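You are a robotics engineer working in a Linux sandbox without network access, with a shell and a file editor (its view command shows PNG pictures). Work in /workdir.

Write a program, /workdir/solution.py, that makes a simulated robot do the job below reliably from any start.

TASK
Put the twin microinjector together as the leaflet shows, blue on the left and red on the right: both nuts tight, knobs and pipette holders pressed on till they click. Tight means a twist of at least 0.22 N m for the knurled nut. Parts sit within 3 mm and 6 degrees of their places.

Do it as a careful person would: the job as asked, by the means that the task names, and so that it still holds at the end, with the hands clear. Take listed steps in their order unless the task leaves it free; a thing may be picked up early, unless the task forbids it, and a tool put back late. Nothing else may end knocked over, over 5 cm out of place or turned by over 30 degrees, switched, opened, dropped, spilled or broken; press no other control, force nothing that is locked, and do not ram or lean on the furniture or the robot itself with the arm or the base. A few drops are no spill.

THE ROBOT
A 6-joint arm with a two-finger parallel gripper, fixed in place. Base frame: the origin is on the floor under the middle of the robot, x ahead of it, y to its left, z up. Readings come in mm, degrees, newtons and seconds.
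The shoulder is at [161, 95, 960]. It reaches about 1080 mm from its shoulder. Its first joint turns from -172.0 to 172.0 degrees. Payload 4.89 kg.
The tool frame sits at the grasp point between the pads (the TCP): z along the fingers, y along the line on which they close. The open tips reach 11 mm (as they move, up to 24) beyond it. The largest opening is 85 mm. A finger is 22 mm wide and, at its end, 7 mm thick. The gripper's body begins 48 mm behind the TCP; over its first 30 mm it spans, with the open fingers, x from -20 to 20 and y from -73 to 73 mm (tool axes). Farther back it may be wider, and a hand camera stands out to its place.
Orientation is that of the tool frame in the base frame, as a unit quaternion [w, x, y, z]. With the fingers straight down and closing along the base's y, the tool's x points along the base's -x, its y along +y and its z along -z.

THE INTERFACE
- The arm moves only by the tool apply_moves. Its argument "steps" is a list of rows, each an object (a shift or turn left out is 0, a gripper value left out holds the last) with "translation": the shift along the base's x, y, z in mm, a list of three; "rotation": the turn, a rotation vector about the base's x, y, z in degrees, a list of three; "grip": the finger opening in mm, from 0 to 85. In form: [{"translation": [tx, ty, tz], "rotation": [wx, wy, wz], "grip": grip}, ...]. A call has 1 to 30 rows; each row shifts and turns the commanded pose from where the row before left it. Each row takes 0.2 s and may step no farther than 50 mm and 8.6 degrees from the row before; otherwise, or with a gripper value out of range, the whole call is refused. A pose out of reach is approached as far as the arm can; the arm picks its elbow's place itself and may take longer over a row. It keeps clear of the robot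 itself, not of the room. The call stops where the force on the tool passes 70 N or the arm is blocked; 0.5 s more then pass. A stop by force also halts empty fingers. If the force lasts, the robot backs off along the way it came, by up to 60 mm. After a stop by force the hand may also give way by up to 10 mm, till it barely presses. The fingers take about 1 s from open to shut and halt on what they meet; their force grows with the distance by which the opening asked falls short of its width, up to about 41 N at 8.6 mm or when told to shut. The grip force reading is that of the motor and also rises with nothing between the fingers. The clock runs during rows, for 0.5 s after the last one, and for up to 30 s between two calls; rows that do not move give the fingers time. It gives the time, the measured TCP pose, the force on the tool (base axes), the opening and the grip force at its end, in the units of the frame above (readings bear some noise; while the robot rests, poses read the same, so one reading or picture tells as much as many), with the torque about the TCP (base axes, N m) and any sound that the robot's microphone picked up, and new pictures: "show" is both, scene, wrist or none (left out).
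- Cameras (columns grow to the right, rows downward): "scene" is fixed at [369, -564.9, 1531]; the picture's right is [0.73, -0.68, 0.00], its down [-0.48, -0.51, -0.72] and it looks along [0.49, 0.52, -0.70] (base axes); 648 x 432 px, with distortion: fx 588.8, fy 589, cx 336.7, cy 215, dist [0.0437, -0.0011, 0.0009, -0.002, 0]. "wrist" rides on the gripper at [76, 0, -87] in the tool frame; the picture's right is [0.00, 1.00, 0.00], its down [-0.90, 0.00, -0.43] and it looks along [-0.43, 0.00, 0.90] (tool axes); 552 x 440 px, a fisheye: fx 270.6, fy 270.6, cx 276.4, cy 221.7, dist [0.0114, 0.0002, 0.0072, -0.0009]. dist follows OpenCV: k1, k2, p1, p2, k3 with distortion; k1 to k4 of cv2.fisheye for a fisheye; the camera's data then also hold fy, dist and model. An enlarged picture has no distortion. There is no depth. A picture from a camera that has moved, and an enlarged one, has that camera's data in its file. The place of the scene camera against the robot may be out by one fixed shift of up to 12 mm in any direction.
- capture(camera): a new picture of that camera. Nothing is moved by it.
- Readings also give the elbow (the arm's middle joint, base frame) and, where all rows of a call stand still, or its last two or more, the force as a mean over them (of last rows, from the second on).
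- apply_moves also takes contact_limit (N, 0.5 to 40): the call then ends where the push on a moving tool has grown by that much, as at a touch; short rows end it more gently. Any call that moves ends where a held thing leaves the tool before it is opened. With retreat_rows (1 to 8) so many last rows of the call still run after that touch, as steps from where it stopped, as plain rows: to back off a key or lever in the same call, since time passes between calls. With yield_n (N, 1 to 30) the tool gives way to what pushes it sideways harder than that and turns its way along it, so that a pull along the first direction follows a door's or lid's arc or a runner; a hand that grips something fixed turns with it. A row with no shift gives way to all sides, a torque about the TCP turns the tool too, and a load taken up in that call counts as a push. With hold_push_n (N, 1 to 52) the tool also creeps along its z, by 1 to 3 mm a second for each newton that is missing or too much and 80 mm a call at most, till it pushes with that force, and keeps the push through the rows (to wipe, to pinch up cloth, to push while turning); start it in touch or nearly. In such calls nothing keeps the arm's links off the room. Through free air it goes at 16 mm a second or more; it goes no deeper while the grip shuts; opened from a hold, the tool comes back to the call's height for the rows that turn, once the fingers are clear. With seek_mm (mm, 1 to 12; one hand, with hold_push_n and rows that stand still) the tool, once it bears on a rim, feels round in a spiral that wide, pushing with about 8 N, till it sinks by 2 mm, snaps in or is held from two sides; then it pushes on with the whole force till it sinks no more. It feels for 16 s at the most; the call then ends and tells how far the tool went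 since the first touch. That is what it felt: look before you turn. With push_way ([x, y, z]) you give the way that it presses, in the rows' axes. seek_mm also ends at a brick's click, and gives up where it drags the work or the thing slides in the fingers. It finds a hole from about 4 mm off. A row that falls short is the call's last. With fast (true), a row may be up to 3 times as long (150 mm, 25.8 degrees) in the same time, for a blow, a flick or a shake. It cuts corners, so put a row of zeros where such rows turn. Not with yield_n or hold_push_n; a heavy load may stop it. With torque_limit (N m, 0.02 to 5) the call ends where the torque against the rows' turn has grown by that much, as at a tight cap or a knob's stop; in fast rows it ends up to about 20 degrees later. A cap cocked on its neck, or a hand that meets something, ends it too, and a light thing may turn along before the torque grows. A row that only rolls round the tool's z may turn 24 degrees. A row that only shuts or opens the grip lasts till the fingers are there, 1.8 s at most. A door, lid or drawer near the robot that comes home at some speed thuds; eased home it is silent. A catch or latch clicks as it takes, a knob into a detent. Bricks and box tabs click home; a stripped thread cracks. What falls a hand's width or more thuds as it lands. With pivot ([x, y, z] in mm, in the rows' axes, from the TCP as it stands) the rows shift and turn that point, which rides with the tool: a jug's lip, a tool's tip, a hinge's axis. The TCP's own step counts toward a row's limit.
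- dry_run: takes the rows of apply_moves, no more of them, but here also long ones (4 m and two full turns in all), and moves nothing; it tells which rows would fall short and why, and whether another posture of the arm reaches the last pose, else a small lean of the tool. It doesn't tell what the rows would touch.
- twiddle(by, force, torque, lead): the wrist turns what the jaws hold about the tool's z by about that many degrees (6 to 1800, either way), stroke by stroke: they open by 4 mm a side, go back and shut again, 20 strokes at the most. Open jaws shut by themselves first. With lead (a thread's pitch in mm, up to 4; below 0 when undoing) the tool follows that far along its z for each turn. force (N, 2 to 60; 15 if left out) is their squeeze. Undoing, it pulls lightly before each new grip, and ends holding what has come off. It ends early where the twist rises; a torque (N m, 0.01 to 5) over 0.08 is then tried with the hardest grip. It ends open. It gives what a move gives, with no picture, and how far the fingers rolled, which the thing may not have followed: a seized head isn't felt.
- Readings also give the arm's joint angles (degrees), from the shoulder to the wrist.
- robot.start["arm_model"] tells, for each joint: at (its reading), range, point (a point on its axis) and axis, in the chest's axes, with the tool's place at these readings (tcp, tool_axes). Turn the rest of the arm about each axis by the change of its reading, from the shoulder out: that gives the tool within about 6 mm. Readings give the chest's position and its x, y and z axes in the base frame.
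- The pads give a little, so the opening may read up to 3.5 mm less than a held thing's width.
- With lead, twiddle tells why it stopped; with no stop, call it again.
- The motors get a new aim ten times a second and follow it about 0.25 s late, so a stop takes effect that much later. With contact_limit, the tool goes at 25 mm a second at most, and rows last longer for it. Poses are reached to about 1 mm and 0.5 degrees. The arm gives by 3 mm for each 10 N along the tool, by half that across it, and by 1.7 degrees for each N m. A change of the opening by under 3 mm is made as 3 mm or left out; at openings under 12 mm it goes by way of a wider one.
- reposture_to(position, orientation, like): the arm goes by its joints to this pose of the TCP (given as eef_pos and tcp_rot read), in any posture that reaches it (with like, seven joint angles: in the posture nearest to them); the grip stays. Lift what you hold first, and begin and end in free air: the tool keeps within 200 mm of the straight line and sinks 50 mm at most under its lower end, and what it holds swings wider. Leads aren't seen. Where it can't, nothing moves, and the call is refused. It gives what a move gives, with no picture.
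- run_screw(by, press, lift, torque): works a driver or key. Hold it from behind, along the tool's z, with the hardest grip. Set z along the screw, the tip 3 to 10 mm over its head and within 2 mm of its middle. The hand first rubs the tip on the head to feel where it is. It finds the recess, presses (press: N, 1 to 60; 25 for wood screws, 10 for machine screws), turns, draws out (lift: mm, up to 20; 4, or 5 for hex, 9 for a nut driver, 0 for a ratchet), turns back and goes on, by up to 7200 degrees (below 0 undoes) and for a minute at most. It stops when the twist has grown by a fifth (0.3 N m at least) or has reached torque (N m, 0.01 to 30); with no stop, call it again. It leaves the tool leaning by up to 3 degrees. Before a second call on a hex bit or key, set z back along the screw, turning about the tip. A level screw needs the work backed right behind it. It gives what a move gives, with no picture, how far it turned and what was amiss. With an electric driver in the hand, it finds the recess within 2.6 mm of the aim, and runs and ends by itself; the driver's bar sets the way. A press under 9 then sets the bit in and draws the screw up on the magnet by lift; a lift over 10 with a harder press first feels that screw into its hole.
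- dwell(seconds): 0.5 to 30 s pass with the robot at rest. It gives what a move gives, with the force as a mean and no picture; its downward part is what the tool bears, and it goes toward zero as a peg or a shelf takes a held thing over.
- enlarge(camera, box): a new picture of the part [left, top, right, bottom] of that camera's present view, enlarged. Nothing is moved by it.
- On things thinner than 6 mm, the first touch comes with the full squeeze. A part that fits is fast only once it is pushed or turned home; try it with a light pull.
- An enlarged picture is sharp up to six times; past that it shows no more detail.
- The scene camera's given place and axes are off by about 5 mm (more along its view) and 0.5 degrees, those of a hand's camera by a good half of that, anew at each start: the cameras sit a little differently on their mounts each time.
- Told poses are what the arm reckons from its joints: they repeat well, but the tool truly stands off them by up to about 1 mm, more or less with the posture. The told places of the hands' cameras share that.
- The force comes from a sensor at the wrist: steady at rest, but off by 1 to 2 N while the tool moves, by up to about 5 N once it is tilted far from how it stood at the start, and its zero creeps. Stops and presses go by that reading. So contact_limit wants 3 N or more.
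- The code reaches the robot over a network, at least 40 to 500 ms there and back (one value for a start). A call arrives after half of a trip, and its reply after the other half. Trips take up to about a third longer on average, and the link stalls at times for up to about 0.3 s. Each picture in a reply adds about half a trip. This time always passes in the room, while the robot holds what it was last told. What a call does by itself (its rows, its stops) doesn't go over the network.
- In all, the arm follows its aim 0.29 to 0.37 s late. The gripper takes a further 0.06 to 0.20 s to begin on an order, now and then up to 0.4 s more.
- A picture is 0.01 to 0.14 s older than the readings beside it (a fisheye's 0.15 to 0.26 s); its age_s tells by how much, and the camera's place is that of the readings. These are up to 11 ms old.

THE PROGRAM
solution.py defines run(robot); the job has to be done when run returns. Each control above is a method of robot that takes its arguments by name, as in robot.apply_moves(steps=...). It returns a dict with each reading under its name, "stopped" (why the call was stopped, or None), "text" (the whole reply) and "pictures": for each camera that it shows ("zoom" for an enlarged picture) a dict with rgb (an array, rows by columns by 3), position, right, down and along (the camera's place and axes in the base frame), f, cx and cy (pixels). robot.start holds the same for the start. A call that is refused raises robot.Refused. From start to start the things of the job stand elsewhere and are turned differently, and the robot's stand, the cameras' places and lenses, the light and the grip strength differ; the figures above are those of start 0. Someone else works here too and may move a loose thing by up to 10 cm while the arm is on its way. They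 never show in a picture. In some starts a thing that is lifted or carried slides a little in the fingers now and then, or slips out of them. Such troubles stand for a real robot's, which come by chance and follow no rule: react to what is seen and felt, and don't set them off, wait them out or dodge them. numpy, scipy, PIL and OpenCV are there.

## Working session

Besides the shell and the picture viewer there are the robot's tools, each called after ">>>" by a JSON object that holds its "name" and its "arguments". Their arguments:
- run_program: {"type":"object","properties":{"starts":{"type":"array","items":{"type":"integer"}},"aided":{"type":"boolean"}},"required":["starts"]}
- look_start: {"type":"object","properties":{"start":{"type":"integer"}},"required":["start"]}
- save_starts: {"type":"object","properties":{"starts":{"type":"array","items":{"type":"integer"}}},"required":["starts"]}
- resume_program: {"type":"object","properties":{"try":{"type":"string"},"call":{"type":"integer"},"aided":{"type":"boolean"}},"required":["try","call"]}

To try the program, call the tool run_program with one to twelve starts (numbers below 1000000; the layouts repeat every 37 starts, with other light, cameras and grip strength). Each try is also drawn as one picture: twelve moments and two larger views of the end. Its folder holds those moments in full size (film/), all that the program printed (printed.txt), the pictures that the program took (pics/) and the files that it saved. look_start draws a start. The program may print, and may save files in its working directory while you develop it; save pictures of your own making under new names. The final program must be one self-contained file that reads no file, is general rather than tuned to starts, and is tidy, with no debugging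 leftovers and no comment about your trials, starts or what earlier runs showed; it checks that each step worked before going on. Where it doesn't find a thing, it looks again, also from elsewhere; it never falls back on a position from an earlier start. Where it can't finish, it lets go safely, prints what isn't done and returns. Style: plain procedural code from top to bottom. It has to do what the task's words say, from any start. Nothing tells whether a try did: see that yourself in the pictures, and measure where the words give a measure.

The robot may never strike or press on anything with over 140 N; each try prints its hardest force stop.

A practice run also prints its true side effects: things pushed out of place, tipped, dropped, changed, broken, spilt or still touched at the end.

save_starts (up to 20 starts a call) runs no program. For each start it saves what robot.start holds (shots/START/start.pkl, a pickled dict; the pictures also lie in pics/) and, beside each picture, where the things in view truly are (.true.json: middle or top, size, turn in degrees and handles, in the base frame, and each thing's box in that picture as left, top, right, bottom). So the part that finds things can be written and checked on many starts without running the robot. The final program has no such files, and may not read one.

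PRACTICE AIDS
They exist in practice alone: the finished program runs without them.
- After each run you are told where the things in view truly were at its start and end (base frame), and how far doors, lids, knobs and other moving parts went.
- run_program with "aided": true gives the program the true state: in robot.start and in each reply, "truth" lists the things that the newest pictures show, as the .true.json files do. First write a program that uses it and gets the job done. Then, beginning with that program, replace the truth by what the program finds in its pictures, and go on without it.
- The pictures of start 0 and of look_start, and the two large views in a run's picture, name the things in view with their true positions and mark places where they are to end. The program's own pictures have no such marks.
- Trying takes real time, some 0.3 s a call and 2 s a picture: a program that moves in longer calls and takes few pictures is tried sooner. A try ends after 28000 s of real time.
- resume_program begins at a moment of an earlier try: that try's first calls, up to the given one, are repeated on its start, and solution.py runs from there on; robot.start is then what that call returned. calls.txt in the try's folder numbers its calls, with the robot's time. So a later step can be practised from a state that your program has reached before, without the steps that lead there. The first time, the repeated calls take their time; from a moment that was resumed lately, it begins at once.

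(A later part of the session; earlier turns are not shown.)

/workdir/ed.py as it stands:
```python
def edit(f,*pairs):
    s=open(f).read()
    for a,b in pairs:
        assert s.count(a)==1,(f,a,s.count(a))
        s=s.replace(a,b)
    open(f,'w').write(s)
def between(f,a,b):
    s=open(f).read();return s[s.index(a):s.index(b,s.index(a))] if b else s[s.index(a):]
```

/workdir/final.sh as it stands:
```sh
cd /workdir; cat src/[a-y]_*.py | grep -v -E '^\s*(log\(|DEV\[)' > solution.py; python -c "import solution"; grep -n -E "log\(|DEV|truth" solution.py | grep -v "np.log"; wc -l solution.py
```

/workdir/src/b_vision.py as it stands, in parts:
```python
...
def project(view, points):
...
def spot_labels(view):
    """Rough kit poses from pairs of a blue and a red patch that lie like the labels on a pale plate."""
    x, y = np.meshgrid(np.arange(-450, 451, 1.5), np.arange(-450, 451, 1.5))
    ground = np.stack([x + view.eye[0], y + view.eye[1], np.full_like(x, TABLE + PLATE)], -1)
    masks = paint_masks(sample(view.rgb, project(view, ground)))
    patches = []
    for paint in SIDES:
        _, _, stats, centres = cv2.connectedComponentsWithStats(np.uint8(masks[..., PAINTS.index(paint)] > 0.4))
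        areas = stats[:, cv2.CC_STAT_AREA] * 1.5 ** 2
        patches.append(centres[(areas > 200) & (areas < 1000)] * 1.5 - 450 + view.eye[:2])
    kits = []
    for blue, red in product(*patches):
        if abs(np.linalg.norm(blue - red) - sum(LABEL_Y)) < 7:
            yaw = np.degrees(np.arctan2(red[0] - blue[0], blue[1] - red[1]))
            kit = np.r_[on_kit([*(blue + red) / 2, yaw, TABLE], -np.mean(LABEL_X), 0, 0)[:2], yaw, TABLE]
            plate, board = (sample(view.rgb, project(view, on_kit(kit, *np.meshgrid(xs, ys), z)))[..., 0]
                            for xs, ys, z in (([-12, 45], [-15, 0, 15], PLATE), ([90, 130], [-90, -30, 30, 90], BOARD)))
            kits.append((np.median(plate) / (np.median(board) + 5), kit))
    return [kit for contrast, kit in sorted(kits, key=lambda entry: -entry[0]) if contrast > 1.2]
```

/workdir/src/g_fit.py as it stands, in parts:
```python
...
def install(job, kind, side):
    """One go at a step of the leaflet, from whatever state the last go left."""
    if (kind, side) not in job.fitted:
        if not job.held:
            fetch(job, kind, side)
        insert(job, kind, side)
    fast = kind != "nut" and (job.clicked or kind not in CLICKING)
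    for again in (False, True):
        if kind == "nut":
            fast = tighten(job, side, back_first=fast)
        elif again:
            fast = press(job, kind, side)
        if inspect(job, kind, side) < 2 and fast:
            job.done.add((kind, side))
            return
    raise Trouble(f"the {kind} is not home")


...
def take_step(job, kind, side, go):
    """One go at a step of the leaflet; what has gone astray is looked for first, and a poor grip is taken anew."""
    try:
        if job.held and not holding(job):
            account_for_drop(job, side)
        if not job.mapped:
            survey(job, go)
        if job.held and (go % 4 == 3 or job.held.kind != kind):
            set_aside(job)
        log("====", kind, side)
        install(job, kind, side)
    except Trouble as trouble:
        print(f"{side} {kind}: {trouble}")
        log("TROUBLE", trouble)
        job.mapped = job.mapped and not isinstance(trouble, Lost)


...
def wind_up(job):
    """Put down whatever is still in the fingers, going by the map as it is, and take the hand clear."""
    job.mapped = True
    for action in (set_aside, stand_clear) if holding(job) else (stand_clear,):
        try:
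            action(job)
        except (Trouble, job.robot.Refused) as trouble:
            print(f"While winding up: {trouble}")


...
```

>>> {"name": "run_program", "arguments": {"starts": [17,54,40,51,42,58], "aided": true}}

```text
start 17: the program ran to its end; ended at 898 s after 423 calls; force stops 0; side effects: none; picture: runs/029_start17/film.png
truly, at the start (base frame, mm): seal ring middle [944.0, 141.0, 747.0], turned -88.0 degrees; injector barrel middle [816.0, 319.0, 774.0], turned 111.0 degrees; blue piston middle [947.0, -186.0, 774.0], turned -124.0 degrees; seal ring middle [1019.0, -251.0, 747.0], turned -101.0 degrees; injector barrel middle [986.0, 1.0, 774.0], turned -62.0 degrees; red piston middle [686.0, -294.0, 745.0], turned 103.0 degrees; knurled nut middle [736.0, 298.0, 756.0], turned 28.0 degrees; blue knob middle [869.0, 261.0, 752.0], turned 106.0 degrees; blue pipette holder middle [935.0, 285.0, 793.0], turned -90.0 degrees; knurled nut middle [867.0, -175.0, 756.0], turned -73.0 degrees; red knob middle [818.0, -296.0, 752.0], turned -118.0 degrees; red pipette holder middle [905.0, -270.0, 793.0], turned -90.0 degrees
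truly, at the end (base frame, mm): injector barrel middle [816.0, 18.0, 820.0], turned 77.0 degrees; blue piston middle [816.0, 18.0, 842.0], turned -109.0 degrees; injector barrel middle [816.0, -78.0, 820.0], turned -62.0 degrees; red piston middle [816.0, -78.0, 842.0], turned -154.0 degrees; knurled nut middle [816.0, 18.0, 784.0], turned -12.0 degrees; blue knob middle [816.0, 18.0, 872.0], turned 91.0 degrees; blue pipette holder middle [766.0, 46.0, 813.0], turned -105.0 degrees; knurled nut middle [816.0, -78.0, 784.0], turned -63.0 degrees; red knob middle [816.0, -78.0, 872.0], turned -102.0 degrees; red pipette holder middle [766.0, -106.0, 813.0], turned -75.0 degrees; injector base middle [800.0, -30.0, 771.0], turned -90.0 degrees; injector kit board middle [875.0, -30.0, 761.0], turned -90.0 degrees
The injector is assembled.

start 54: the program ran to its end; ended at 1171 s after 476 calls; force stops 0; side effects: none; picture: runs/029_start54/film.png
truly, at the start (base frame, mm): seal ring middle [944.0, 141.0, 747.0], turned -88.0 degrees; injector barrel middle [816.0, 319.0, 774.0], turned 111.0 degrees; blue piston middle [947.0, -186.0, 774.0], turned -124.0 degrees; seal ring middle [1019.0, -251.0, 747.0], turned -101.0 degrees; injector barrel middle [986.0, 1.0, 774.0], turned -62.0 degrees; red piston middle [686.0, -294.0, 745.0], turned 103.0 degrees; knurled nut middle [736.0, 298.0, 756.0], turned 28.0 degrees; blue knob middle [869.0, 261.0, 752.0], turned 106.0 degrees; blue pipette holder middle [935.0, 285.0, 793.0], turned -90.0 degrees; knurled nut middle [867.0, -175.0, 756.0], turned -73.0 degrees; red knob middle [818.0, -296.0, 752.0], turned -118.0 degrees; red pipette holder middle [905.0, -270.0, 793.0], turned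 -90.0 degrees
truly, at the end (base frame, mm): injector barrel middle [816.0, 17.0, 820.0], turned 80.0 degrees; blue piston middle [816.0, 17.0, 842.0], turned -110.0 degrees; injector barrel middle [816.0, -79.0, 820.0], turned -62.0 degrees; red piston middle [816.0, -78.0, 842.0], turned -33.0 degrees; knurled nut middle [816.0, 18.0, 784.0], turned -13.0 degrees; blue knob middle [816.0, 17.0, 872.0], turned 91.0 degrees; blue pipette holder middle [766.0, 46.0, 813.0], turned -105.0 degrees; knurled nut middle [816.0, -78.0, 784.0], turned -62.0 degrees; red knob middle [816.0, -78.0, 872.0], turned -103.0 degrees; red pipette holder middle [766.0, -106.0, 813.0], turned -75.0 degrees; injector base middle [800.0, -30.0, 771.0], turned -90.0 degrees; injector kit board middle [875.0, -30.0, 761.0], turned -90.0 degrees
blue ring: the ring is no longer where it was seen
The injector is assembled.

start 40: the program ran to its end; ended at 1022 s after 431 calls; force stops 0; side effects: none; picture: runs/029_start40/film.png
truly, at the start (base frame, mm): seal ring middle [783.0, 354.0, 745.0], turned 42.0 degrees; injector barrel middle [929.0, 228.0, 774.0], turned -34.0 degrees; blue piston middle [917.0, 323.0, 774.0], turned -138.0 degrees; seal ring middle [651.0, -334.0, 747.0], turned -99.0 degrees; injector barrel middle [622.0, -160.0, 774.0], turned 18.0 degrees; red piston middle [834.0, -361.0, 774.0], turned 2.0 degrees; knurled nut middle [645.0, 287.0, 756.0], turned 93.0 degrees; blue knob middle [758.0, 238.0, 752.0], turned 78.0 degrees; blue pipette holder middle [835.0, 285.0, 793.0], turned -90.0 degrees; knurled nut middle [771.0, -198.0, 756.0], turned -26.0 degrees; red knob middle [859.0, -422.0, 749.0], turned 67.0 degrees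; red pipette holder middle [805.0, -270.0, 793.0], turned -90.0 degrees; injector base middle [700.0, -30.0, 771.0], turned -90.0 degrees; injector kit board middle [775.0, -30.0, 761.0], turned -90.0 degrees
truly, at the end (base frame, mm): injector barrel middle [716.0, 18.0, 820.0], turned -49.0 degrees; blue piston middle [716.0, 19.0, 842.0], turned 118.0 degrees; injector barrel middle [716.0, -78.0, 820.0], turned 33.0 degrees; red piston middle [716.0, -77.0, 842.0], turned 33.0 degrees; knurled nut middle [716.0, 18.0, 784.0], turned 55.0 degrees; blue knob middle [716.0, 19.0, 872.0], turned 63.0 degrees; blue pipette holder middle [666.0, 46.0, 813.0], turned -105.0 degrees; knurled nut middle [716.0, -78.0, 784.0], turned -19.0 degrees; red knob middle [716.0, -77.0, 872.0], turned 99.0 degrees; red pipette holder middle [666.0, -106.0, 813.0], turned -75.0 degrees; injector base middle [700.0, -30.0, 771.0], turned -90.0 degrees; injector kit board middle [775.0, -30.0, 761.0], turned -90.0 degrees
The injector is assembled.

start 51: the program ran to its end; ended at 1213 s after 568 calls; force stops 0; side effects: none; picture: runs/029_start51/film.png
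truly, at the start (base frame, mm): seal ring middle [488.0, -452.0, 745.0], turned 152.0 degrees; injector barrel middle [946.0, -421.0, 774.0], turned 43.0 degrees; blue piston middle [743.0, -371.0, 774.0], turned 142.0 degrees; seal ring middle [409.0, -598.0, 747.0], turned -162.0 degrees; injector barrel middle [493.0, -808.0, 774.0], turned 145.0 degrees; red piston middle [723.0, -583.0, 774.0], turned 40.0 degrees; knurled nut middle [900.0, -181.0, 754.0], turned -172.0 degrees; blue knob middle [830.0, -369.0, 752.0], turned -148.0 degrees; blue pipette holder middle [933.0, -318.0, 793.0], turned -135.0 degrees; knurled nut middle [662.0, -566.0, 756.0], turned -19.0 degrees; red knob middle [457.0, -659.0, 752.0], turned 113.0 degrees; red pipette holder middle [520.0, -689.0, 793.0], turned -135.0 degrees; injector base middle [615.0, -445.0, 771.0], turned -135.0 degrees
truly, at the end (base frame, mm): injector barrel middle [661.0, -423.0, 820.0], turned 27.0 degrees; blue piston middle [661.0, -423.0, 842.0], turned 127.0 degrees; injector barrel middle [593.0, -491.0, 820.0], turned 159.0 degrees; red piston middle [593.0, -491.0, 842.0], turned 40.0 degrees; knurled nut middle [661.0, -423.0, 784.0], turned 147.0 degrees; blue knob middle [661.0, -423.0, 872.0], turned 63.0 degrees; blue pipette holder middle [645.0, -368.0, 813.0], turned -165.0 degrees; knurled nut middle [593.0, -491.0, 784.0], turned -41.0 degrees; red knob middle [593.0, -491.0, 872.0], turned 157.0 degrees; red pipette holder middle [538.0, -475.0, 813.0], turned -120.0 degrees; injector base middle [615.0, -446.0, 771.0], turned -135.0 degrees; injector kit board middle [668.0, -499.0, 761.0], turned -135.0 degrees
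red ring: the ring did not come up with the fingers
red ring: the ring did not come up with the fingers
The injector is assembled.

start 42: the program ran to its end; ended at 937 s after 419 calls; force stops 0; side effects: none; picture: runs/029_start42/film.png
truly, at the start (base frame, mm): seal ring middle [778.0, 72.0, 747.0], turned -151.0 degrees; injector barrel middle [886.0, 294.0, 774.0], turned 164.0 degrees; blue piston middle [787.0, 272.0, 774.0], turned 149.0 degrees; seal ring middle [700.0, -433.0, 747.0], turned 149.0 degrees; injector barrel middle [878.0, -251.0, 774.0], turned -14.0 degrees; red piston middle [849.0, -450.0, 774.0], turned -100.0 degrees; knurled nut middle [749.0, 146.0, 756.0], turned -100.0 degrees; blue knob middle [868.0, 108.0, 752.0], turned 53.0 degrees; blue pipette holder middle [835.0, 235.0, 793.0], turned -90.0 degrees; knurled nut middle [794.0, -218.0, 756.0], turned 104.0 degrees; red knob middle [741.0, -351.0, 752.0], turned -130.0 degrees; red pipette holder middle [805.0, -320.0, 793.0], turned -90.0 degrees; injector base middle [700.0, -80.0, 771.0], turned -90.0 degrees; injector kit board middle [775.0, -80.0, 761.0], turned -90.0 degrees
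truly, at the end (base frame, mm): injector barrel middle [716.0, -33.0, 820.0], turned 135.0 degrees; blue piston middle [716.0, -32.0, 842.0], turned 133.0 degrees; injector barrel middle [716.0, -128.0, 820.0], turned 1.0 degrees; red piston middle [716.0, -128.0, 842.0], turned -71.0 degrees; knurled nut middle [716.0, -32.0, 784.0], turned -122.0 degrees; blue knob middle [716.0, -32.0, 872.0], turned 39.0 degrees; blue pipette holder middle [666.0, -4.0, 813.0], turned -105.0 degrees; knurled nut middle [716.0, -128.0, 784.0], turned 113.0 degrees; red knob middle [716.0, -128.0, 872.0], turned -25.0 degrees; red pipette holder middle [666.0, -156.0, 813.0], turned -60.0 degrees; injector base middle [700.0, -80.0, 771.0], turned -90.0 degrees; injector kit board middle [775.0, -80.0, 761.0], turned -90.0 degrees
The injector is assembled.

start 58: the program ran to its end; ended at 1173 s after 533 calls; force stops 0; side effects: none; picture: runs/029_start58/film.png
truly, at the start (base frame, mm): seal ring middle [830.0, 141.0, 747.0], turned -64.0 degrees; injector barrel middle [959.0, 223.0, 774.0], turned 36.0 degrees; blue piston middle [875.0, 2.0, 774.0], turned 52.0 degrees; seal ring middle [947.0, -237.0, 747.0], turned 120.0 degrees; injector barrel middle [903.0, -328.0, 774.0], turned 102.0 degrees; red piston middle [720.0, -384.0, 774.0], turned 127.0 degrees; knurled nut middle [709.0, 274.0, 756.0], turned 176.0 degrees; blue knob middle [758.0, 202.0, 752.0], turned -45.0 degrees; blue pipette holder middle [885.0, 235.0, 793.0], turned -90.0 degrees; knurled nut middle [851.0, -151.0, 756.0], turned 39.0 degrees; red knob middle [822.0, -406.0, 752.0], turned -10.0 degrees; red pipette holder middle [855.0, -320.0, 793.0], turned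 -90.0 degrees; injector base middle [750.0, -80.0, 771.0], turned -90.0 degrees; injector kit board middle [825.0, -80.0, 761.0], turned -90.0 degrees
truly, at the end (base frame, mm): injector barrel middle [766.0, -32.0, 820.0], turned 18.0 degrees; blue piston middle [766.0, -32.0, 842.0], turned 83.0 degrees; injector barrel middle [766.0, -128.0, 820.0], turned 111.0 degrees; red piston middle [765.0, -128.0, 842.0], turned 157.0 degrees; knurled nut middle [766.0, -32.0, 784.0], turned 137.0 degrees; blue knob middle [766.0, -32.0, 872.0], turned -56.0 degrees; blue pipette holder middle [716.0, -4.0, 813.0], turned -105.0 degrees; knurled nut middle [766.0, -128.0, 784.0], turned -8.0 degrees; red knob middle [765.0, -128.0, 872.0], turned 12.0 degrees; red pipette holder middle [716.0, -156.0, 813.0], turned -75.0 degrees; injector base middle [750.0, -80.0, 771.0], turned -90.0 degrees; injector kit board middle [825.0, -80.0, 761.0], turned -90.0 degrees
blue piston: the piston did not come up with the fingers
red knob: the move was cut short: stopped in row 12: the held thing left the tool; the commanded pose is now the measured one
The injector is assembled.
```

```bash
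cd /workdir && grep -A7 "==== ring red" runs/029_start51/log.txt | grep -v "  cand" | cut -c1-160 | head -30; echo; grep -A6 "==== piston blue" runs/029_start58/log.txt | grep -v "  cand"| cut -c1-160; echo;  grep -A4 "==== ring blue" runs/029_start54/log.txt | grep -v "  cand"| cut -c1-160; grep -h "^\[.*\] grip" runs/02[1789]_*/log.txt | awk '$4>21.0 && $4<27.5 && $5<15 {print $4, $5}' | sort -n | tr '\n' ';'
```

```text
[101 p43] ==== ring red
[101 p43] plan ring 3.6 (0, 0, -11, 41)
[104 p44] pre ring 0.74 [-0.04  0.25  0.  ] [ 409.05 -598.56  747.19] true [409.0, -598.0, 747.0] 0
[107 p44] grip 23.7 0.1 [-0.04  1.04 -0.38] [-0.85 -0.24 -0.02] [-0.11  0.   25.41]
[109 p44] TROUBLE the ring did not come up with the fingers
--
[165 p71] ==== ring red
[165 p71] plan ring 3.65 (0, 0, -7, 41)
[168 p72] pre ring 0.75 [0.08 0.75 0.  ] [ 456.77 -585.88  747.19] true [457.0, -586.0, 747.0] 0
[171 p72] STOP apply_moves stopped in row 1: the held thing left the tool; the commanded pose is now the measured one 
[171 p72] grip 24.8 4.6 [0.35 1.17 0.02] [ 0.93 -0.32  0.58] [ 0.83 -0.   26.01]
[172 p72] STOP apply_moves stopped in row 5: the held thing left the tool; the commanded pose is now the measured one 
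[174 p72] TROUBLE the ring did not come up with the fingers
--
[230 p99] ==== ring red
[230 p99] plan ring 4.12 (0, 0, -37, 41)
[233 p100] pre ring 0.75 [0.02 0.49 0.  ] [ 457.23 -585.29  747.19] true [457.0, -585.0, 747.0] 0
[236 p100] STOP apply_moves stopped in row 1: the held thing left the tool; the commanded pose is now the measured one 
[236 p100] grip 25.3 6.8 [-0.32  0.24 -0.62] [ 0.67  0.69 -0.22] [ 0.32 -0.   25.21]
[239 p101] held ring 0.57 [ 0.2  0.1 -0. ] -0.2 [ 592.62 -491.27  842.83] true [592.0, -491.0, 843.0] 0
[240 p102] base 0.74 [ 0.12 -0.19  0.01  0.  ]
[242 p102] aim 0 None [-0.19 -0.12 -0.26] 0.54

[233 p64] ==== piston blue
[233 p64] plan piston 20.05 (32, 32, -10, 36)
[236 p65] pre piston 0.48 [-0.48  0.19  0.  ] [874.69   1.96 773.94] true [875.0, 2.0, 774.0] 0
[239 p65] grip 21.5 41.5 [0.32 1.05 0.1 ] [0.42 0.44 0.25] [25.56 -0.   61.98]
[240 p65] STOP apply_moves stopped in row 5: the held thing left the tool; the commanded pose is now the measured one 
[242 p65] TROUBLE the piston did not come up with the fingers
--
[292 p89] ==== piston blue
[292 p89] plan piston 20.68 (32, 32, 22, 36)
[295 p90] pre piston 0.46 [ 0.06 -0.05  0.  ] [875.22   2.46 773.94] true [875.0, 3.0, 774.0] 0
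[298 p90] grip 22.0 42.0 [0.41 1.05 0.15] [0.59 0.69 0.25] [25.05 -0.   62.24]
[301 p91] held piston 0.53 [-0.5 -0.7  0.2] -0.3 [766.52 -32.31 919.44] true [766.0, -32.0, 920.0] 1
[302 p92] base 0.76 [ 0.34 -0.25 -0.08  0.  ]
[303 p93] play barrel 0.31 [-0.56  0.04  0.  ] [-0.4   0.23  0.31]

[69 p35] ==== ring blue
[69 p35] plan ring 28.46 (32, 32, -15, 41)
[72 p36] pre ring 0.21 [-0.19  0.16  0.  ] [943.53 141.   747.04] true [944.0, 141.0, 747.0] 0
[72 p36] TROUBLE the ring is no longer where it was seen
--
[128 p63] ==== ring blue
[128 p63] plan ring 30.49 (32, 32, 16, 41)
[131 p64] pre ring 0.3 [-0.07  0.62  0.  ] [943.69 141.36 747.04] true [944.0, 141.0, 747.0] 0
[134 p64] grip 24.8 5.6 [0.61 1.06 1.37] [ 0.31 -0.56  0.17] [11.4   0.   25.49]
[137 p65] held ring 0.56 [ 0.4  0.4 -0.1] -0.3 [815.52  18.9  842.14] true [816.0, 18.0, 842.0] 0
22.9 0.0;23.7 0.1;24.5 7.8;24.7 5.1;24.8 4.6;24.8 4.6;24.8 4.6;24.8 4.6;24.8 5.0;24.8 5.3;24.8 5.3;24.8 5.6;24.8 5.6;24.8 7.1;24.8 7.3;24.8 8.7;24.8 9.8;24.9 5.2;24.9 6.7;25.1 5.7;25.1 6.8;25.2 3.1;25.2 3.3;25.2 5.0;25.2 5.0;25.2 5.2;25.2 5.4;25.2 5.6;25.2 5.6;25.2 5.7;25.2 5.9;25.2 5.9;25.2 5.9;25.2 6.0;25.2 6.0;25.2 6.3;25.2 6.5;25.2 6.5;25.2 8.4;25.3 4.6;25.3 6.8;25.5 3.4;25.6 5.2;25.6 6.2;25.6 6.7;25.7 6.8;
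```

```bash
cd /workdir && python - <<'E'
from ed import *
edit('src/g_fit.py',
('''    except Trouble as trouble:
        print(f"{side} {kind}: {trouble}")''','''    except (Trouble, job.robot.Refused) as trouble:
        print(f"{side} {kind}: {trouble}")'''),
('''    """One go at a step of the leaflet, from whatever state the last go left."""''','''    """Fit a part, make it fast and check it, going on from whatever state the last go left."""'''))
E
sh final.sh; python - <<'E'
import ast,collections
src=open('/workdir/solution.py').read();T=ast.parse(src)
loads=collections.Counter(n.id for n in ast.walk(T) if isinstance(n,ast.Name) and isinstance(n.ctx,ast.Load))
import builtins
top=set()
for n in T.body:
    if isinstance(n,(ast.FunctionDef,ast.ClassDef)): top.add(n.name)
    elif isinstance(n,ast.Assign): top|={x.id for t in n.targets for x in ast.walk(t) if isinstance(x,ast.Name)}
    elif isinstance(n,(ast.Import,ast.ImportFrom)): top|={(a.asname or a.name) for a in n.names}
print('unused top',[t for t in top if not loads[t]])
for f in T.body:
    if isinstance(f,ast.FunctionDef):
        st={n.id for n in ast.walk(f) if isinstance(n,ast.Name) and isinstance(n.ctx,ast.Store)}|{a.arg for a in ast.walk(f) if isinstance(a,ast.arg)}|{n.name for n in ast.walk(f) if isinstance(n,(ast.FunctionDef,ast.ExceptHandler)) and n is not f and n.name}
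        ld={n.id for n in ast.walk(f) if isinstance(n,ast.Name) and isinstance(n.ctx,ast.Load)}
        if st-ld-{'_'}: print(f.name,'unused',st-ld-{'_'})
        if ld-st-top-set(dir(builtins)): print(f.name,'undefined',ld-st-top-set(dir(builtins)))
        if st&top: print(f.name,'shadows',st&top)
print(max(map(len,src.splitlines())))
E
```

```text
1365 solution.py
unused top ['run']
outline_model shadows {'hidden'}
spot_labels shadows {'ground'}
zoom shadows {'width'}
look shadows {'width'}
views_of shadows {'width'}
120
```

```bash
cd /workdir && python - <<'E'
from ed import *
import re
s=open('src/b_vision.py').read()
s=re.sub(r'\bhidden\b','covered',s);s=s.replace('    ground = np.stack([x + view','    plane = np.stack([x + view').replace('project(view, ground)','project(view, plane)')
open('src/b_vision.py','w').write(s)
s=open('src/d_look.py').read();s=re.sub(r'\bwidth\b','span',s);open('src/d_look.py','w').write(s)
E
grep -n "span\b" src/d_look.py | cut -c1-130; grep -n "covered\|plane" src/b_vision.py | cut -c1-140; sh final.sh; awk 'length>120' solution.py; cp solution.py final_v1.py
```

```text
16:def zoom(job, point, span):
17:    """An enlarged picture, about span pixels of the hand camera wide, round a point."""
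20:    left, top = int(np.clip(column - span / 2, 0, columns - span)), int(np.clip(row - span / 2, 0, rows - span))
21:    reply = job.robot.enlarge(camera="wrist", box=[left, top, left + span, top + span])
25:def look(job, point, yaw, slant, distance, span, row=130):
35:            return zoom(job, point, int(span / farther))
39:def views_of(job, point, yaws, slant, distance, span):
40:    pictures = [look(job, point, yaw, slant, distance, span) for yaw in yaws]
118:        covered = (role == "sole") & (elevation > -0.1)
120:            covered |= ((radius < r - 0.3) & (radius > (bore + 0.3 if bore else -1)) & (z > z0) & (z < z1)).any(1)
122:        shown.append(~covered * np.where(faint, 0.5, 1))
239:    plane = np.stack([x + view.eye[0], y + view.eye[1], np.full_like(x, TABLE + PLATE)], -1)
240:    masks = paint_masks(sample(view.rgb, project(view, plane)))
1365 solution.py
```

>>> {"name": "run_program", "arguments": {"starts": [60,41,50,56], "aided": false}}

```text
start 60: the program ran to its end; ended at 1322 s after 572 calls; force stops 0; side effects: none; picture: runs/030_start60/film.png
truly, at the start (base frame, mm): seal ring middle [793.0, 431.0, 747.0], turned 91.0 degrees; injector barrel middle [785.0, 380.0, 774.0], turned -17.0 degrees; blue piston middle [805.0, 69.0, 774.0], turned 20.0 degrees; seal ring middle [772.0, -316.0, 744.0], turned -52.0 degrees; injector barrel middle [678.0, -284.0, 774.0], turned 156.0 degrees; red piston middle [565.0, -221.0, 774.0], turned -152.0 degrees; knurled nut middle [617.0, 426.0, 756.0], turned -127.0 degrees; blue knob middle [677.0, 340.0, 752.0], turned 16.0 degrees; blue pipette holder middle [735.0, 385.0, 793.0], turned -90.0 degrees; knurled nut middle [658.0, -107.0, 756.0], turned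 -108.0 degrees; red knob middle [640.0, -205.0, 752.0], turned 28.0 degrees; red pipette holder middle [705.0, -170.0, 793.0], turned -90.0 degrees; injector base middle [600.0, 70.0, 771.0], turned -90.0 degrees; injector kit board middle [675.0, 70.0, 761.0], turned -90.0 degrees
truly, at the end (base frame, mm): injector barrel middle [617.0, 118.0, 820.0], turned -47.0 degrees; blue piston middle [616.0, 118.0, 842.0], turned 20.0 degrees; injector barrel middle [616.0, 22.0, 820.0], turned -173.0 degrees; red piston middle [616.0, 22.0, 842.0], turned -125.0 degrees; knurled nut middle [616.0, 118.0, 784.0], turned -169.0 degrees; blue knob middle [616.0, 118.0, 872.0], turned -13.0 degrees; blue pipette holder middle [566.0, 146.0, 813.0], turned -121.0 degrees; knurled nut middle [616.0, 22.0, 784.0], turned -94.0 degrees; red knob middle [616.0, 22.0, 872.0], turned 19.0 degrees; red pipette holder middle [566.0, -6.0, 813.0], turned -75.0 degrees; injector base middle [600.0, 70.0, 771.0], turned -90.0 degrees; injector kit board middle [675.0, 70.0, 761.0], turned -90.0 degrees
red piston: the move was cut short: stopped in row 7: the held thing left the tool; the commanded pose is now the measured one
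red knob: the move was cut short: stopped in row 14: the held thing left the tool; the commanded pose is now the measured one
The injector is assembled.

start 41: the program ran to its end; ended at 1008 s after 452 calls; force stops 0; side effects: none; picture: runs/030_start41/film.png
truly, at the start (base frame, mm): seal ring middle [876.0, 84.0, 747.0], turned -54.0 degrees; injector barrel middle [786.0, 128.0, 774.0], turned 119.0 degrees; blue piston middle [970.0, -62.0, 774.0], turned -38.0 degrees; seal ring middle [870.0, -1.0, 747.0], turned -11.0 degrees; injector barrel middle [924.0, 69.0, 774.0], turned -88.0 degrees; red piston middle [689.0, -306.0, 774.0], turned 29.0 degrees; knurled nut middle [712.0, 356.0, 755.0], turned 118.0 degrees; blue knob middle [851.0, 192.0, 752.0], turned -84.0 degrees; blue pipette holder middle [885.0, 285.0, 793.0], turned -90.0 degrees; knurled nut middle [855.0, -147.0, 756.0], turned 143.0 degrees; red knob middle [836.0, -383.0, 752.0], turned 146.0 degrees; red pipette holder middle [855.0, -270.0, 793.0], turned -90.0 degrees; injector base middle [750.0, -30.0, 771.0], turned -90.0 degrees; injector kit board middle [825.0, -30.0, 761.0], turned -90.0 degrees
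truly, at the end (base frame, mm): injector barrel middle [766.0, 18.0, 820.0], turned 104.0 degrees; blue piston middle [766.0, 18.0, 842.0], turned -38.0 degrees; injector barrel middle [766.0, -78.0, 820.0], turned -87.0 degrees; red piston middle [766.0, -78.0, 842.0], turned 59.0 degrees; knurled nut middle [766.0, 18.0, 784.0], turned 75.0 degrees; blue knob middle [766.0, 18.0, 872.0], turned -114.0 degrees; blue pipette holder middle [716.0, 46.0, 813.0], turned -104.0 degrees; knurled nut middle [766.0, -78.0, 784.0], turned 151.0 degrees; red knob middle [766.0, -78.0, 872.0], turned 170.0 degrees; red pipette holder middle [716.0, -106.0, 813.0], turned -75.0 degrees; injector base middle [750.0, -30.0, 771.0], turned -90.0 degrees; injector kit board middle [825.0, -30.0, 761.0], turned -90.0 degrees
The injector is assembled.

start 50: the program ran to its end; ended at 961 s after 417 calls; force stops 0; side effects: none; picture: runs/030_start50/film.png
truly, at the start (base frame, mm): seal ring middle [834.0, 36.0, 747.0], turned 63.0 degrees; injector barrel middle [869.0, 167.0, 774.0], turned -88.0 degrees; blue piston middle [731.0, 148.0, 774.0], turned -78.0 degrees; seal ring middle [636.0, -265.0, 747.0], turned 70.0 degrees; injector barrel middle [631.0, -342.0, 774.0], turned 69.0 degrees; red piston middle [697.0, -219.0, 774.0], turned 115.0 degrees; knurled nut middle [732.0, 209.0, 756.0], turned -96.0 degrees; blue knob middle [813.0, 176.0, 752.0], turned -100.0 degrees; blue pipette holder middle [835.0, 285.0, 793.0], turned -90.0 degrees; knurled nut middle [800.0, -137.0, 756.0], turned -123.0 degrees; red knob middle [785.0, -414.0, 751.0], turned -145.0 degrees; red pipette holder middle [805.0, -270.0, 793.0], turned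 -90.0 degrees; injector base middle [700.0, -30.0, 771.0], turned -90.0 degrees; injector kit board middle [775.0, -30.0, 761.0], turned -90.0 degrees
truly, at the end (base frame, mm): injector barrel middle [717.0, 18.0, 820.0], turned -103.0 degrees; blue piston middle [717.0, 17.0, 842.0], turned -93.0 degrees; injector barrel middle [717.0, -78.0, 820.0], turned 99.0 degrees; red piston middle [716.0, -78.0, 842.0], turned 130.0 degrees; knurled nut middle [716.0, 18.0, 784.0], turned -145.0 degrees; blue knob middle [717.0, 17.0, 872.0], turned -115.0 degrees; blue pipette holder middle [666.0, 46.0, 813.0], turned -105.0 degrees; knurled nut middle [716.0, -78.0, 784.0], turned -116.0 degrees; red knob middle [716.0, -78.0, 872.0], turned -81.0 degrees; red pipette holder middle [666.0, -106.0, 814.0], turned -75.0 degrees; injector base middle [700.0, -30.0, 771.0], turned -90.0 degrees; injector kit board middle [775.0, -30.0, 761.0], turned -90.0 degrees
The injector is assembled.

start 56: the program ran to its end; ended at 883 s after 409 calls; force stops 0; side effects: none; picture: runs/030_start56/film.png
truly, at the start (base frame, mm): seal ring middle [680.0, 105.0, 747.0], turned -71.0 degrees; injector barrel middle [954.0, -15.0, 774.0], turned 53.0 degrees; blue piston middle [951.0, 193.0, 774.0], turned 143.0 degrees; seal ring middle [672.0, -349.0, 747.0], turned -167.0 degrees; injector barrel middle [930.0, -292.0, 774.0], turned 139.0 degrees; red piston middle [874.0, -88.0, 774.0], turned 77.0 degrees; knurled nut middle [830.0, 243.0, 756.0], turned -76.0 degrees; blue knob middle [871.0, 124.0, 752.0], turned -85.0 degrees; blue pipette holder middle [885.0, 235.0, 793.0], turned -90.0 degrees; knurled nut middle [845.0, -245.0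, 756.0], turned -90.0 degrees; red knob middle [819.0, -449.0, 752.0], turned 155.0 degrees; red pipette holder middle [855.0, -320.0, 793.0], turned -90.0 degrees; injector base middle [750.0, -80.0, 771.0], turned -90.0 degrees
truly, at the end (base frame, mm): injector barrel middle [767.0, -33.0, 820.0], turned 53.0 degrees; blue piston middle [767.0, -32.0, 842.0], turned 128.0 degrees; injector barrel middle [767.0, -128.0, 820.0], turned 154.0 degrees; red piston middle [767.0, -128.0, 842.0], turned 78.0 degrees; knurled nut middle [766.0, -32.0, 784.0], turned -95.0 degrees; blue knob middle [767.0, -32.0, 872.0], turned -101.0 degrees; blue pipette holder middle [716.0, -4.0, 813.0], turned -105.0 degrees; knurled nut middle [766.0, -128.0, 784.0], turned -61.0 degrees; red knob middle [767.0, -128.0, 872.0], turned -174.0 degrees; red pipette holder middle [716.0, -156.0, 813.0], turned -75.0 degrees; injector base middle [750.0, -80.0, 771.0], turned -90.0 degrees; injector kit board middle [825.0, -80.0, 761.0], turned -90.0 degrees
The injector is assembled.
```

```bash
cd /workdir && cmp solution.py final_v1.py && echo same && ls runs | tail -6 && ls runs/030_start60 && head -5 runs/030_start60/calls.txt | cut -c1-200; grep -c . runs/030_start60/calls.txt; grep -i -E "twiddle|snap" runs/030_start60/calls.txt | cut -c1-220 | head -20
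```

```text
same
029_start54
029_start58
030_start41
030_start50
030_start56
030_start60
calls.txt
film
film.png
pics
printed.txt
solution.py
1 2.1 s apply_moves
2 2.4 s capture
3 3.0 s enlarge
4 6.1 s apply_moves
5 6.4 s enlarge
572
201 457.9 s twiddle
202 503.5 s twiddle
203 517.4 s twiddle
235 623.0 s twiddle
236 668.5 s twiddle
237 683.1 s twiddle
```

View /workdir/runs/030_start60/film.png

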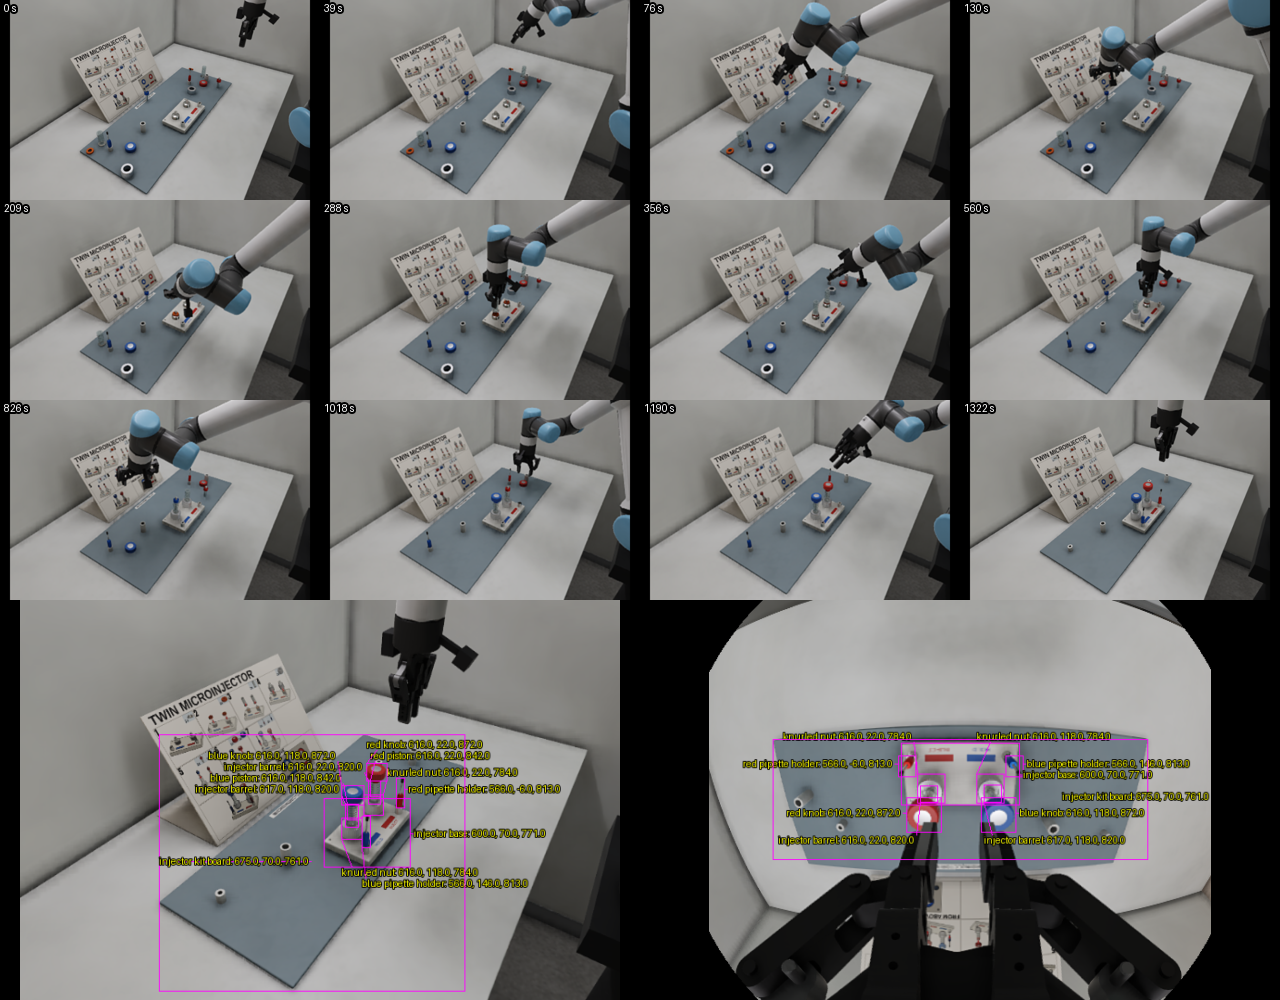

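>>> {"name": "run_program", "arguments": {"starts": [24,25,26,27,28,29], "aided": false}}

```text
start 24: the program ran to its end; ended at 873 s after 416 calls; force stops 0; side effects: none; picture: runs/031_start24/film.png
truly, at the start (base frame, mm): seal ring middle [843.0, 231.0, 747.0], turned 1.0 degrees; injector barrel middle [689.0, 140.0, 774.0], turned 89.0 degrees; blue piston middle [763.0, -232.0, 774.0], turned -9.0 degrees; seal ring middle [659.0, -44.0, 743.0], turned -168.0 degrees; injector barrel middle [899.0, -54.0, 774.0], turned 111.0 degrees; red piston middle [760.0, -420.0, 774.0], turned -179.0 degrees; knurled nut middle [746.0, 147.0, 756.0], turned 129.0 degrees; blue knob middle [953.0, 121.0, 752.0], turned -41.0 degrees; blue pipette holder middle [885.0, 235.0, 793.0], turned -90.0 degrees; knurled nut middle [846.0, -201.0, 756.0], turned -177.0 degrees; red knob middle [880.0, -444.0, 752.0], turned -111.0 degrees; red pipette holder middle [855.0, -320.0, 793.0], turned -90.0 degrees; injector base middle [750.0, -80.0, 771.0], turned -90.0 degrees; injector kit board middle [825.0, -80.0, 761.0], turned -90.0 degrees
truly, at the end (base frame, mm): injector barrel middle [767.0, -33.0, 820.0], turned 74.0 degrees; blue piston middle [767.0, -33.0, 842.0], turned 7.0 degrees; injector barrel middle [766.0, -129.0, 820.0], turned 110.0 degrees; red piston middle [766.0, -129.0, 842.0], turned -179.0 degrees; knurled nut middle [766.0, -32.0, 784.0], turned 101.0 degrees; blue knob middle [767.0, -33.0, 872.0], turned -55.0 degrees; blue pipette holder middle [716.0, -4.0, 813.0], turned -105.0 degrees; knurled nut middle [766.0, -128.0, 784.0], turned -170.0 degrees; red knob middle [766.0, -129.0, 872.0],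 turned -80.0 degrees; red pipette holder middle [716.0, -156.0, 813.0], turned -75.0 degrees; injector base middle [750.0, -80.0, 771.0], turned -90.0 degrees; injector kit board middle [825.0, -80.0, 761.0], turned -90.0 degrees
The injector is assembled.

start 25: the program ran to its end; ended at 950 s after 415 calls; force stops 0; side effects: none; picture: runs/031_start25/film.png
truly, at the start (base frame, mm): seal ring middle [647.0, 166.0, 747.0], turned 30.0 degrees; injector barrel middle [832.0, -68.0, 774.0], turned -106.0 degrees; blue piston middle [811.0, 79.0, 774.0], turned -65.0 degrees; seal ring middle [663.0, -184.0, 747.0], turned 65.0 degrees; injector barrel middle [822.0, 26.0, 774.0], turned 38.0 degrees; red piston middle [844.0, -357.0, 774.0], turned -9.0 degrees; knurled nut middle [665.0, 357.0, 756.0], turned -53.0 degrees; blue knob middle [800.0, 288.0, 752.0], turned 75.0 degrees; blue pipette holder middle [835.0, 335.0, 793.0], turned -90.0 degrees; knurled nut middle [765.0, -134.0, 756.0], turned -45.0 degrees; red knob middle [851.0, -235.0, 752.0], turned 102.0 degrees; red pipette holder middle [805.0, -220.0, 793.0], turned -90.0 degrees; label feeder middle [30.0, 506.0, 772.0], turned 0.0 degrees
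truly, at the end (base frame, mm): injector barrel middle [716.0, -28.0, 820.0], turned -104.0 degrees; blue piston middle [716.0, 67.0, 842.0], turned -65.0 degrees; injector barrel middle [716.0, 67.0, 820.0], turned 38.0 degrees; red piston middle [716.0, -28.0, 842.0], turned 21.0 degrees; knurled nut middle [716.0, 68.0, 784.0], turned -90.0 degrees; blue knob middle [716.0, 67.0, 872.0], turned 60.0 degrees; blue pipette holder middle [666.0, 96.0, 813.0], turned -120.0 degrees; knurled nut middle [716.0, -28.0, 784.0], turned -32.0 degrees; red knob middle [716.0, -28.0, 872.0], turned 117.0 degrees; red pipette holder middle [667.0, -56.0, 813.0], turned -75.0 degrees; injector base middle [700.0, 20.0, 771.0], turned -90.0 degrees; injector kit board middle [775.0, 20.0, 761.0], turned -90.0 degrees
The injector is assembled.

start 26: the program ran to its end; ended at 1006 s after 456 calls; force stops 0; side effects: none; picture: runs/031_start26/film.png
truly, at the start (base frame, mm): seal ring middle [688.0, 242.0, 747.0], turned 164.0 degrees; injector barrel middle [846.0, 165.0, 774.0], turned -21.0 degrees; blue piston middle [937.0, -124.0, 774.0], turned -8.0 degrees; seal ring middle [664.0, -27.0, 744.0], turned 2.0 degrees; injector barrel middle [816.0, -337.0, 774.0], turned -127.0 degrees; red piston middle [631.0, -301.0, 745.0], turned 87.0 degrees; knurled nut middle [783.0, 255.0, 756.0], turned -90.0 degrees; blue knob middle [959.0, 162.0, 752.0], turned -167.0 degrees; blue pipette holder middle [885.0, 235.0, 793.0], turned -90.0 degrees; knurled nut middle [820.0, -231.0, 756.0], turned 103.0 degrees; red knob middle [884.0, -439.0, 752.0], turned -13.0 degrees; red pipette holder middle [855.0, -320.0, 793.0], turned -90.0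 degrees
truly, at the end (base frame, mm): injector barrel middle [766.0, -32.0, 820.0], turned -36.0 degrees; blue piston middle [766.0, -32.0, 842.0], turned -8.0 degrees; injector barrel middle [766.0, -128.0, 820.0], turned -112.0 degrees; red piston middle [766.0, -128.0, 842.0], turned 33.0 degrees; knurled nut middle [766.0, -32.0, 784.0], turned -112.0 degrees; blue knob middle [766.0, -32.0, 872.0], turned 173.0 degrees; blue pipette holder middle [716.0, -4.0, 813.0], turned -105.0 degrees; knurled nut middle [766.0, -128.0, 784.0], turned 110.0 degrees; red knob middle [766.0, -128.0, 872.0], turned 17.0 degrees; red pipette holder middle [716.0, -156.0, 813.0], turned -75.0 degrees; injector base middle [750.0, -80.0, 771.0], turned -90.0 degrees; injector kit board middle [825.0, -80.0, 761.0], turned -90.0 degrees
The injector is assembled.

start 27: the program ran to its end; ended at 1124 s after 445 calls; force stops 0; side effects: none; picture: runs/031_start27/film.png
truly, at the start (base frame, mm): seal ring middle [903.0, 294.0, 747.0], turned -113.0 degrees; injector barrel middle [885.0, -18.0, 774.0], turned -25.0 degrees; blue piston middle [621.0, 220.0, 774.0], turned -151.0 degrees; seal ring middle [642.0, -224.0, 747.0], turned -22.0 degrees; injector barrel middle [896.0, -105.0, 774.0], turned -7.0 degrees; red piston middle [794.0, -326.0, 774.0], turned -94.0 degrees; knurled nut middle [678.0, 286.0, 756.0], turned -126.0 degrees; blue knob middle [881.0, 224.0, 752.0], turned 50.0 degrees; blue pipette holder middle [835.0, 285.0, 793.0], turned -90.0 degrees; knurled nut middle [721.0, -199.0, 756.0], turned 119.0 degrees; red knob middle [774.0, -417.0, 750.0], turned -8.0 degrees; red pipette holder middle [805.0, -270.0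, 793.0], turned -90.0 degrees
truly, at the end (base frame, mm): injector barrel middle [716.0, 18.0, 820.0], turned -26.0 degrees; blue piston middle [716.0, 18.0, 842.0], turned -166.0 degrees; injector barrel middle [716.0, -78.0, 820.0], turned -7.0 degrees; red piston middle [716.0, -79.0, 842.0], turned -49.0 degrees; knurled nut middle [716.0, 18.0, 784.0], turned -167.0 degrees; blue knob middle [716.0, 18.0, 872.0], turned 48.0 degrees; blue pipette holder middle [666.0, 46.0, 813.0], turned -105.0 degrees; knurled nut middle [716.0, -78.0, 784.0], turned 127.0 degrees; red knob middle [716.0, -79.0, 872.0], turned 37.0 degrees; red pipette holder middle [666.0, -106.0, 813.0], turned -75.0 degrees; injector base middle [700.0, -30.0, 771.0], turned -90.0 degrees; injector kit board middle [775.0, -30.0, 761.0], turned -90.0 degrees
The injector is assembled.

start 28: the program ran to its end; ended at 989 s after 434 calls; force stops 0; side effects: none; picture: runs/031_start28/film.png
truly, at the start (base frame, mm): seal ring middle [855.0, -49.0, 747.0], turned 65.0 degrees; injector barrel middle [867.0, 8.0, 774.0], turned 28.0 degrees; blue piston middle [789.0, -54.0, 774.0], turned 174.0 degrees; seal ring middle [857.0, -292.0, 747.0], turned 101.0 degrees; injector barrel middle [643.0, -243.0, 774.0], turned 106.0 degrees; red piston middle [636.0, -197.0, 774.0], turned -87.0 degrees; knurled nut middle [718.0, 395.0, 756.0], turned -168.0 degrees; blue knob middle [780.0, 291.0, 752.0], turned 86.0 degrees; blue pipette holder middle [835.0, 335.0, 793.0], turned -90.0 degrees; knurled nut middle [812.0, -139.0, 756.0], turned -66.0 degrees; red knob middle [764.0, -354.0, 752.0], turned -74.0 degrees; red pipette holder middle [805.0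, -220.0, 793.0], turned -90.0 degrees
truly, at the end (base frame, mm): injector barrel middle [716.0, 68.0, 820.0], turned 28.0 degrees; blue piston middle [715.0, 67.0, 842.0], turned 174.0 degrees; injector barrel middle [716.0, -28.0, 820.0], turned 135.0 degrees; red piston middle [716.0, -29.0, 842.0], turned -72.0 degrees; knurled nut middle [716.0, 68.0, 784.0], turned 156.0 degrees; blue knob middle [715.0, 67.0, 872.0], turned 73.0 degrees; blue pipette holder middle [666.0, 96.0, 813.0], turned -120.0 degrees; knurled nut middle [716.0, -28.0, 784.0], turned -118.0 degrees; red knob middle [716.0, -29.0, 872.0], turned -44.0 degrees; red pipette holder middle [666.0, -56.0, 813.0], turned -75.0 degrees; injector base middle [700.0, 20.0, 771.0], turned -90.0 degrees; injector kit board middle [775.0, 20.0, 761.0], turned -90.0 degrees
The injector is assembled.

start 29: the program ran to its end; ended at 1221 s after 534 calls; force stops 0; side effects: none; picture: runs/031_start29/film.png
truly, at the start (base frame, mm): seal ring middle [891.0, -119.0, 747.0], turned 24.0 degrees; injector barrel middle [714.0, 155.0, 774.0], turned 150.0 degrees; blue piston middle [937.0, 2.0, 774.0], turned -39.0 degrees; seal ring middle [943.0, -124.0, 747.0], turned 12.0 degrees; injector barrel middle [675.0, -208.0, 774.0], turned 144.0 degrees; red piston middle [891.0, -289.0, 774.0], turned 78.0 degrees; knurled nut middle [747.0, 243.0, 756.0], turned -46.0 degrees; blue knob middle [960.0, 203.0, 752.0], turned -176.0 degrees; blue pipette holder middle [885.0, 235.0, 793.0], turned -90.0 degrees; knurled nut middle [854.0, -199.0, 756.0], turned -19.0 degrees; red knob middle [876.0, -426.0, 752.0], turned 91.0 degrees; red pipette holder middle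 [855.0, -320.0, 793.0], turned -90.0 degrees
truly, at the end (base frame, mm): injector barrel middle [766.0, -32.0, 820.0], turned 134.0 degrees; blue piston middle [766.0, -32.0, 842.0], turned -39.0 degrees; injector barrel middle [767.0, -128.0, 820.0], turned 163.0 degrees; red piston middle [766.0, -128.0, 842.0], turned 78.0 degrees; knurled nut middle [766.0, -32.0, 784.0], turned -65.0 degrees; blue knob middle [766.0, -32.0, 872.0], turned 168.0 degrees; blue pipette holder middle [716.0, -4.0, 813.0], turned -105.0 degrees; knurled nut middle [766.0, -128.0, 784.0], turned -17.0 degrees; red knob middle [766.0, -128.0, 872.0], turned 121.0 degrees; red pipette holder middle [716.0, -156.0, 814.0], turned -75.0 degrees; injector base middle [750.0, -80.0, 771.0], turned -90.0 degrees; injector kit board middle [825.0, -80.0, 761.0], turned -90.0 degrees
blue ring: the ring did not come up with the fingers
blue barrel: the move was cut short: stopped in row 5: the held thing left the tool; the commanded pose is now the measured one
The injector is assembled.
```

```bash
cd /workdir && cmp solution.py final_v1.py && echo same
```

```text
same
```

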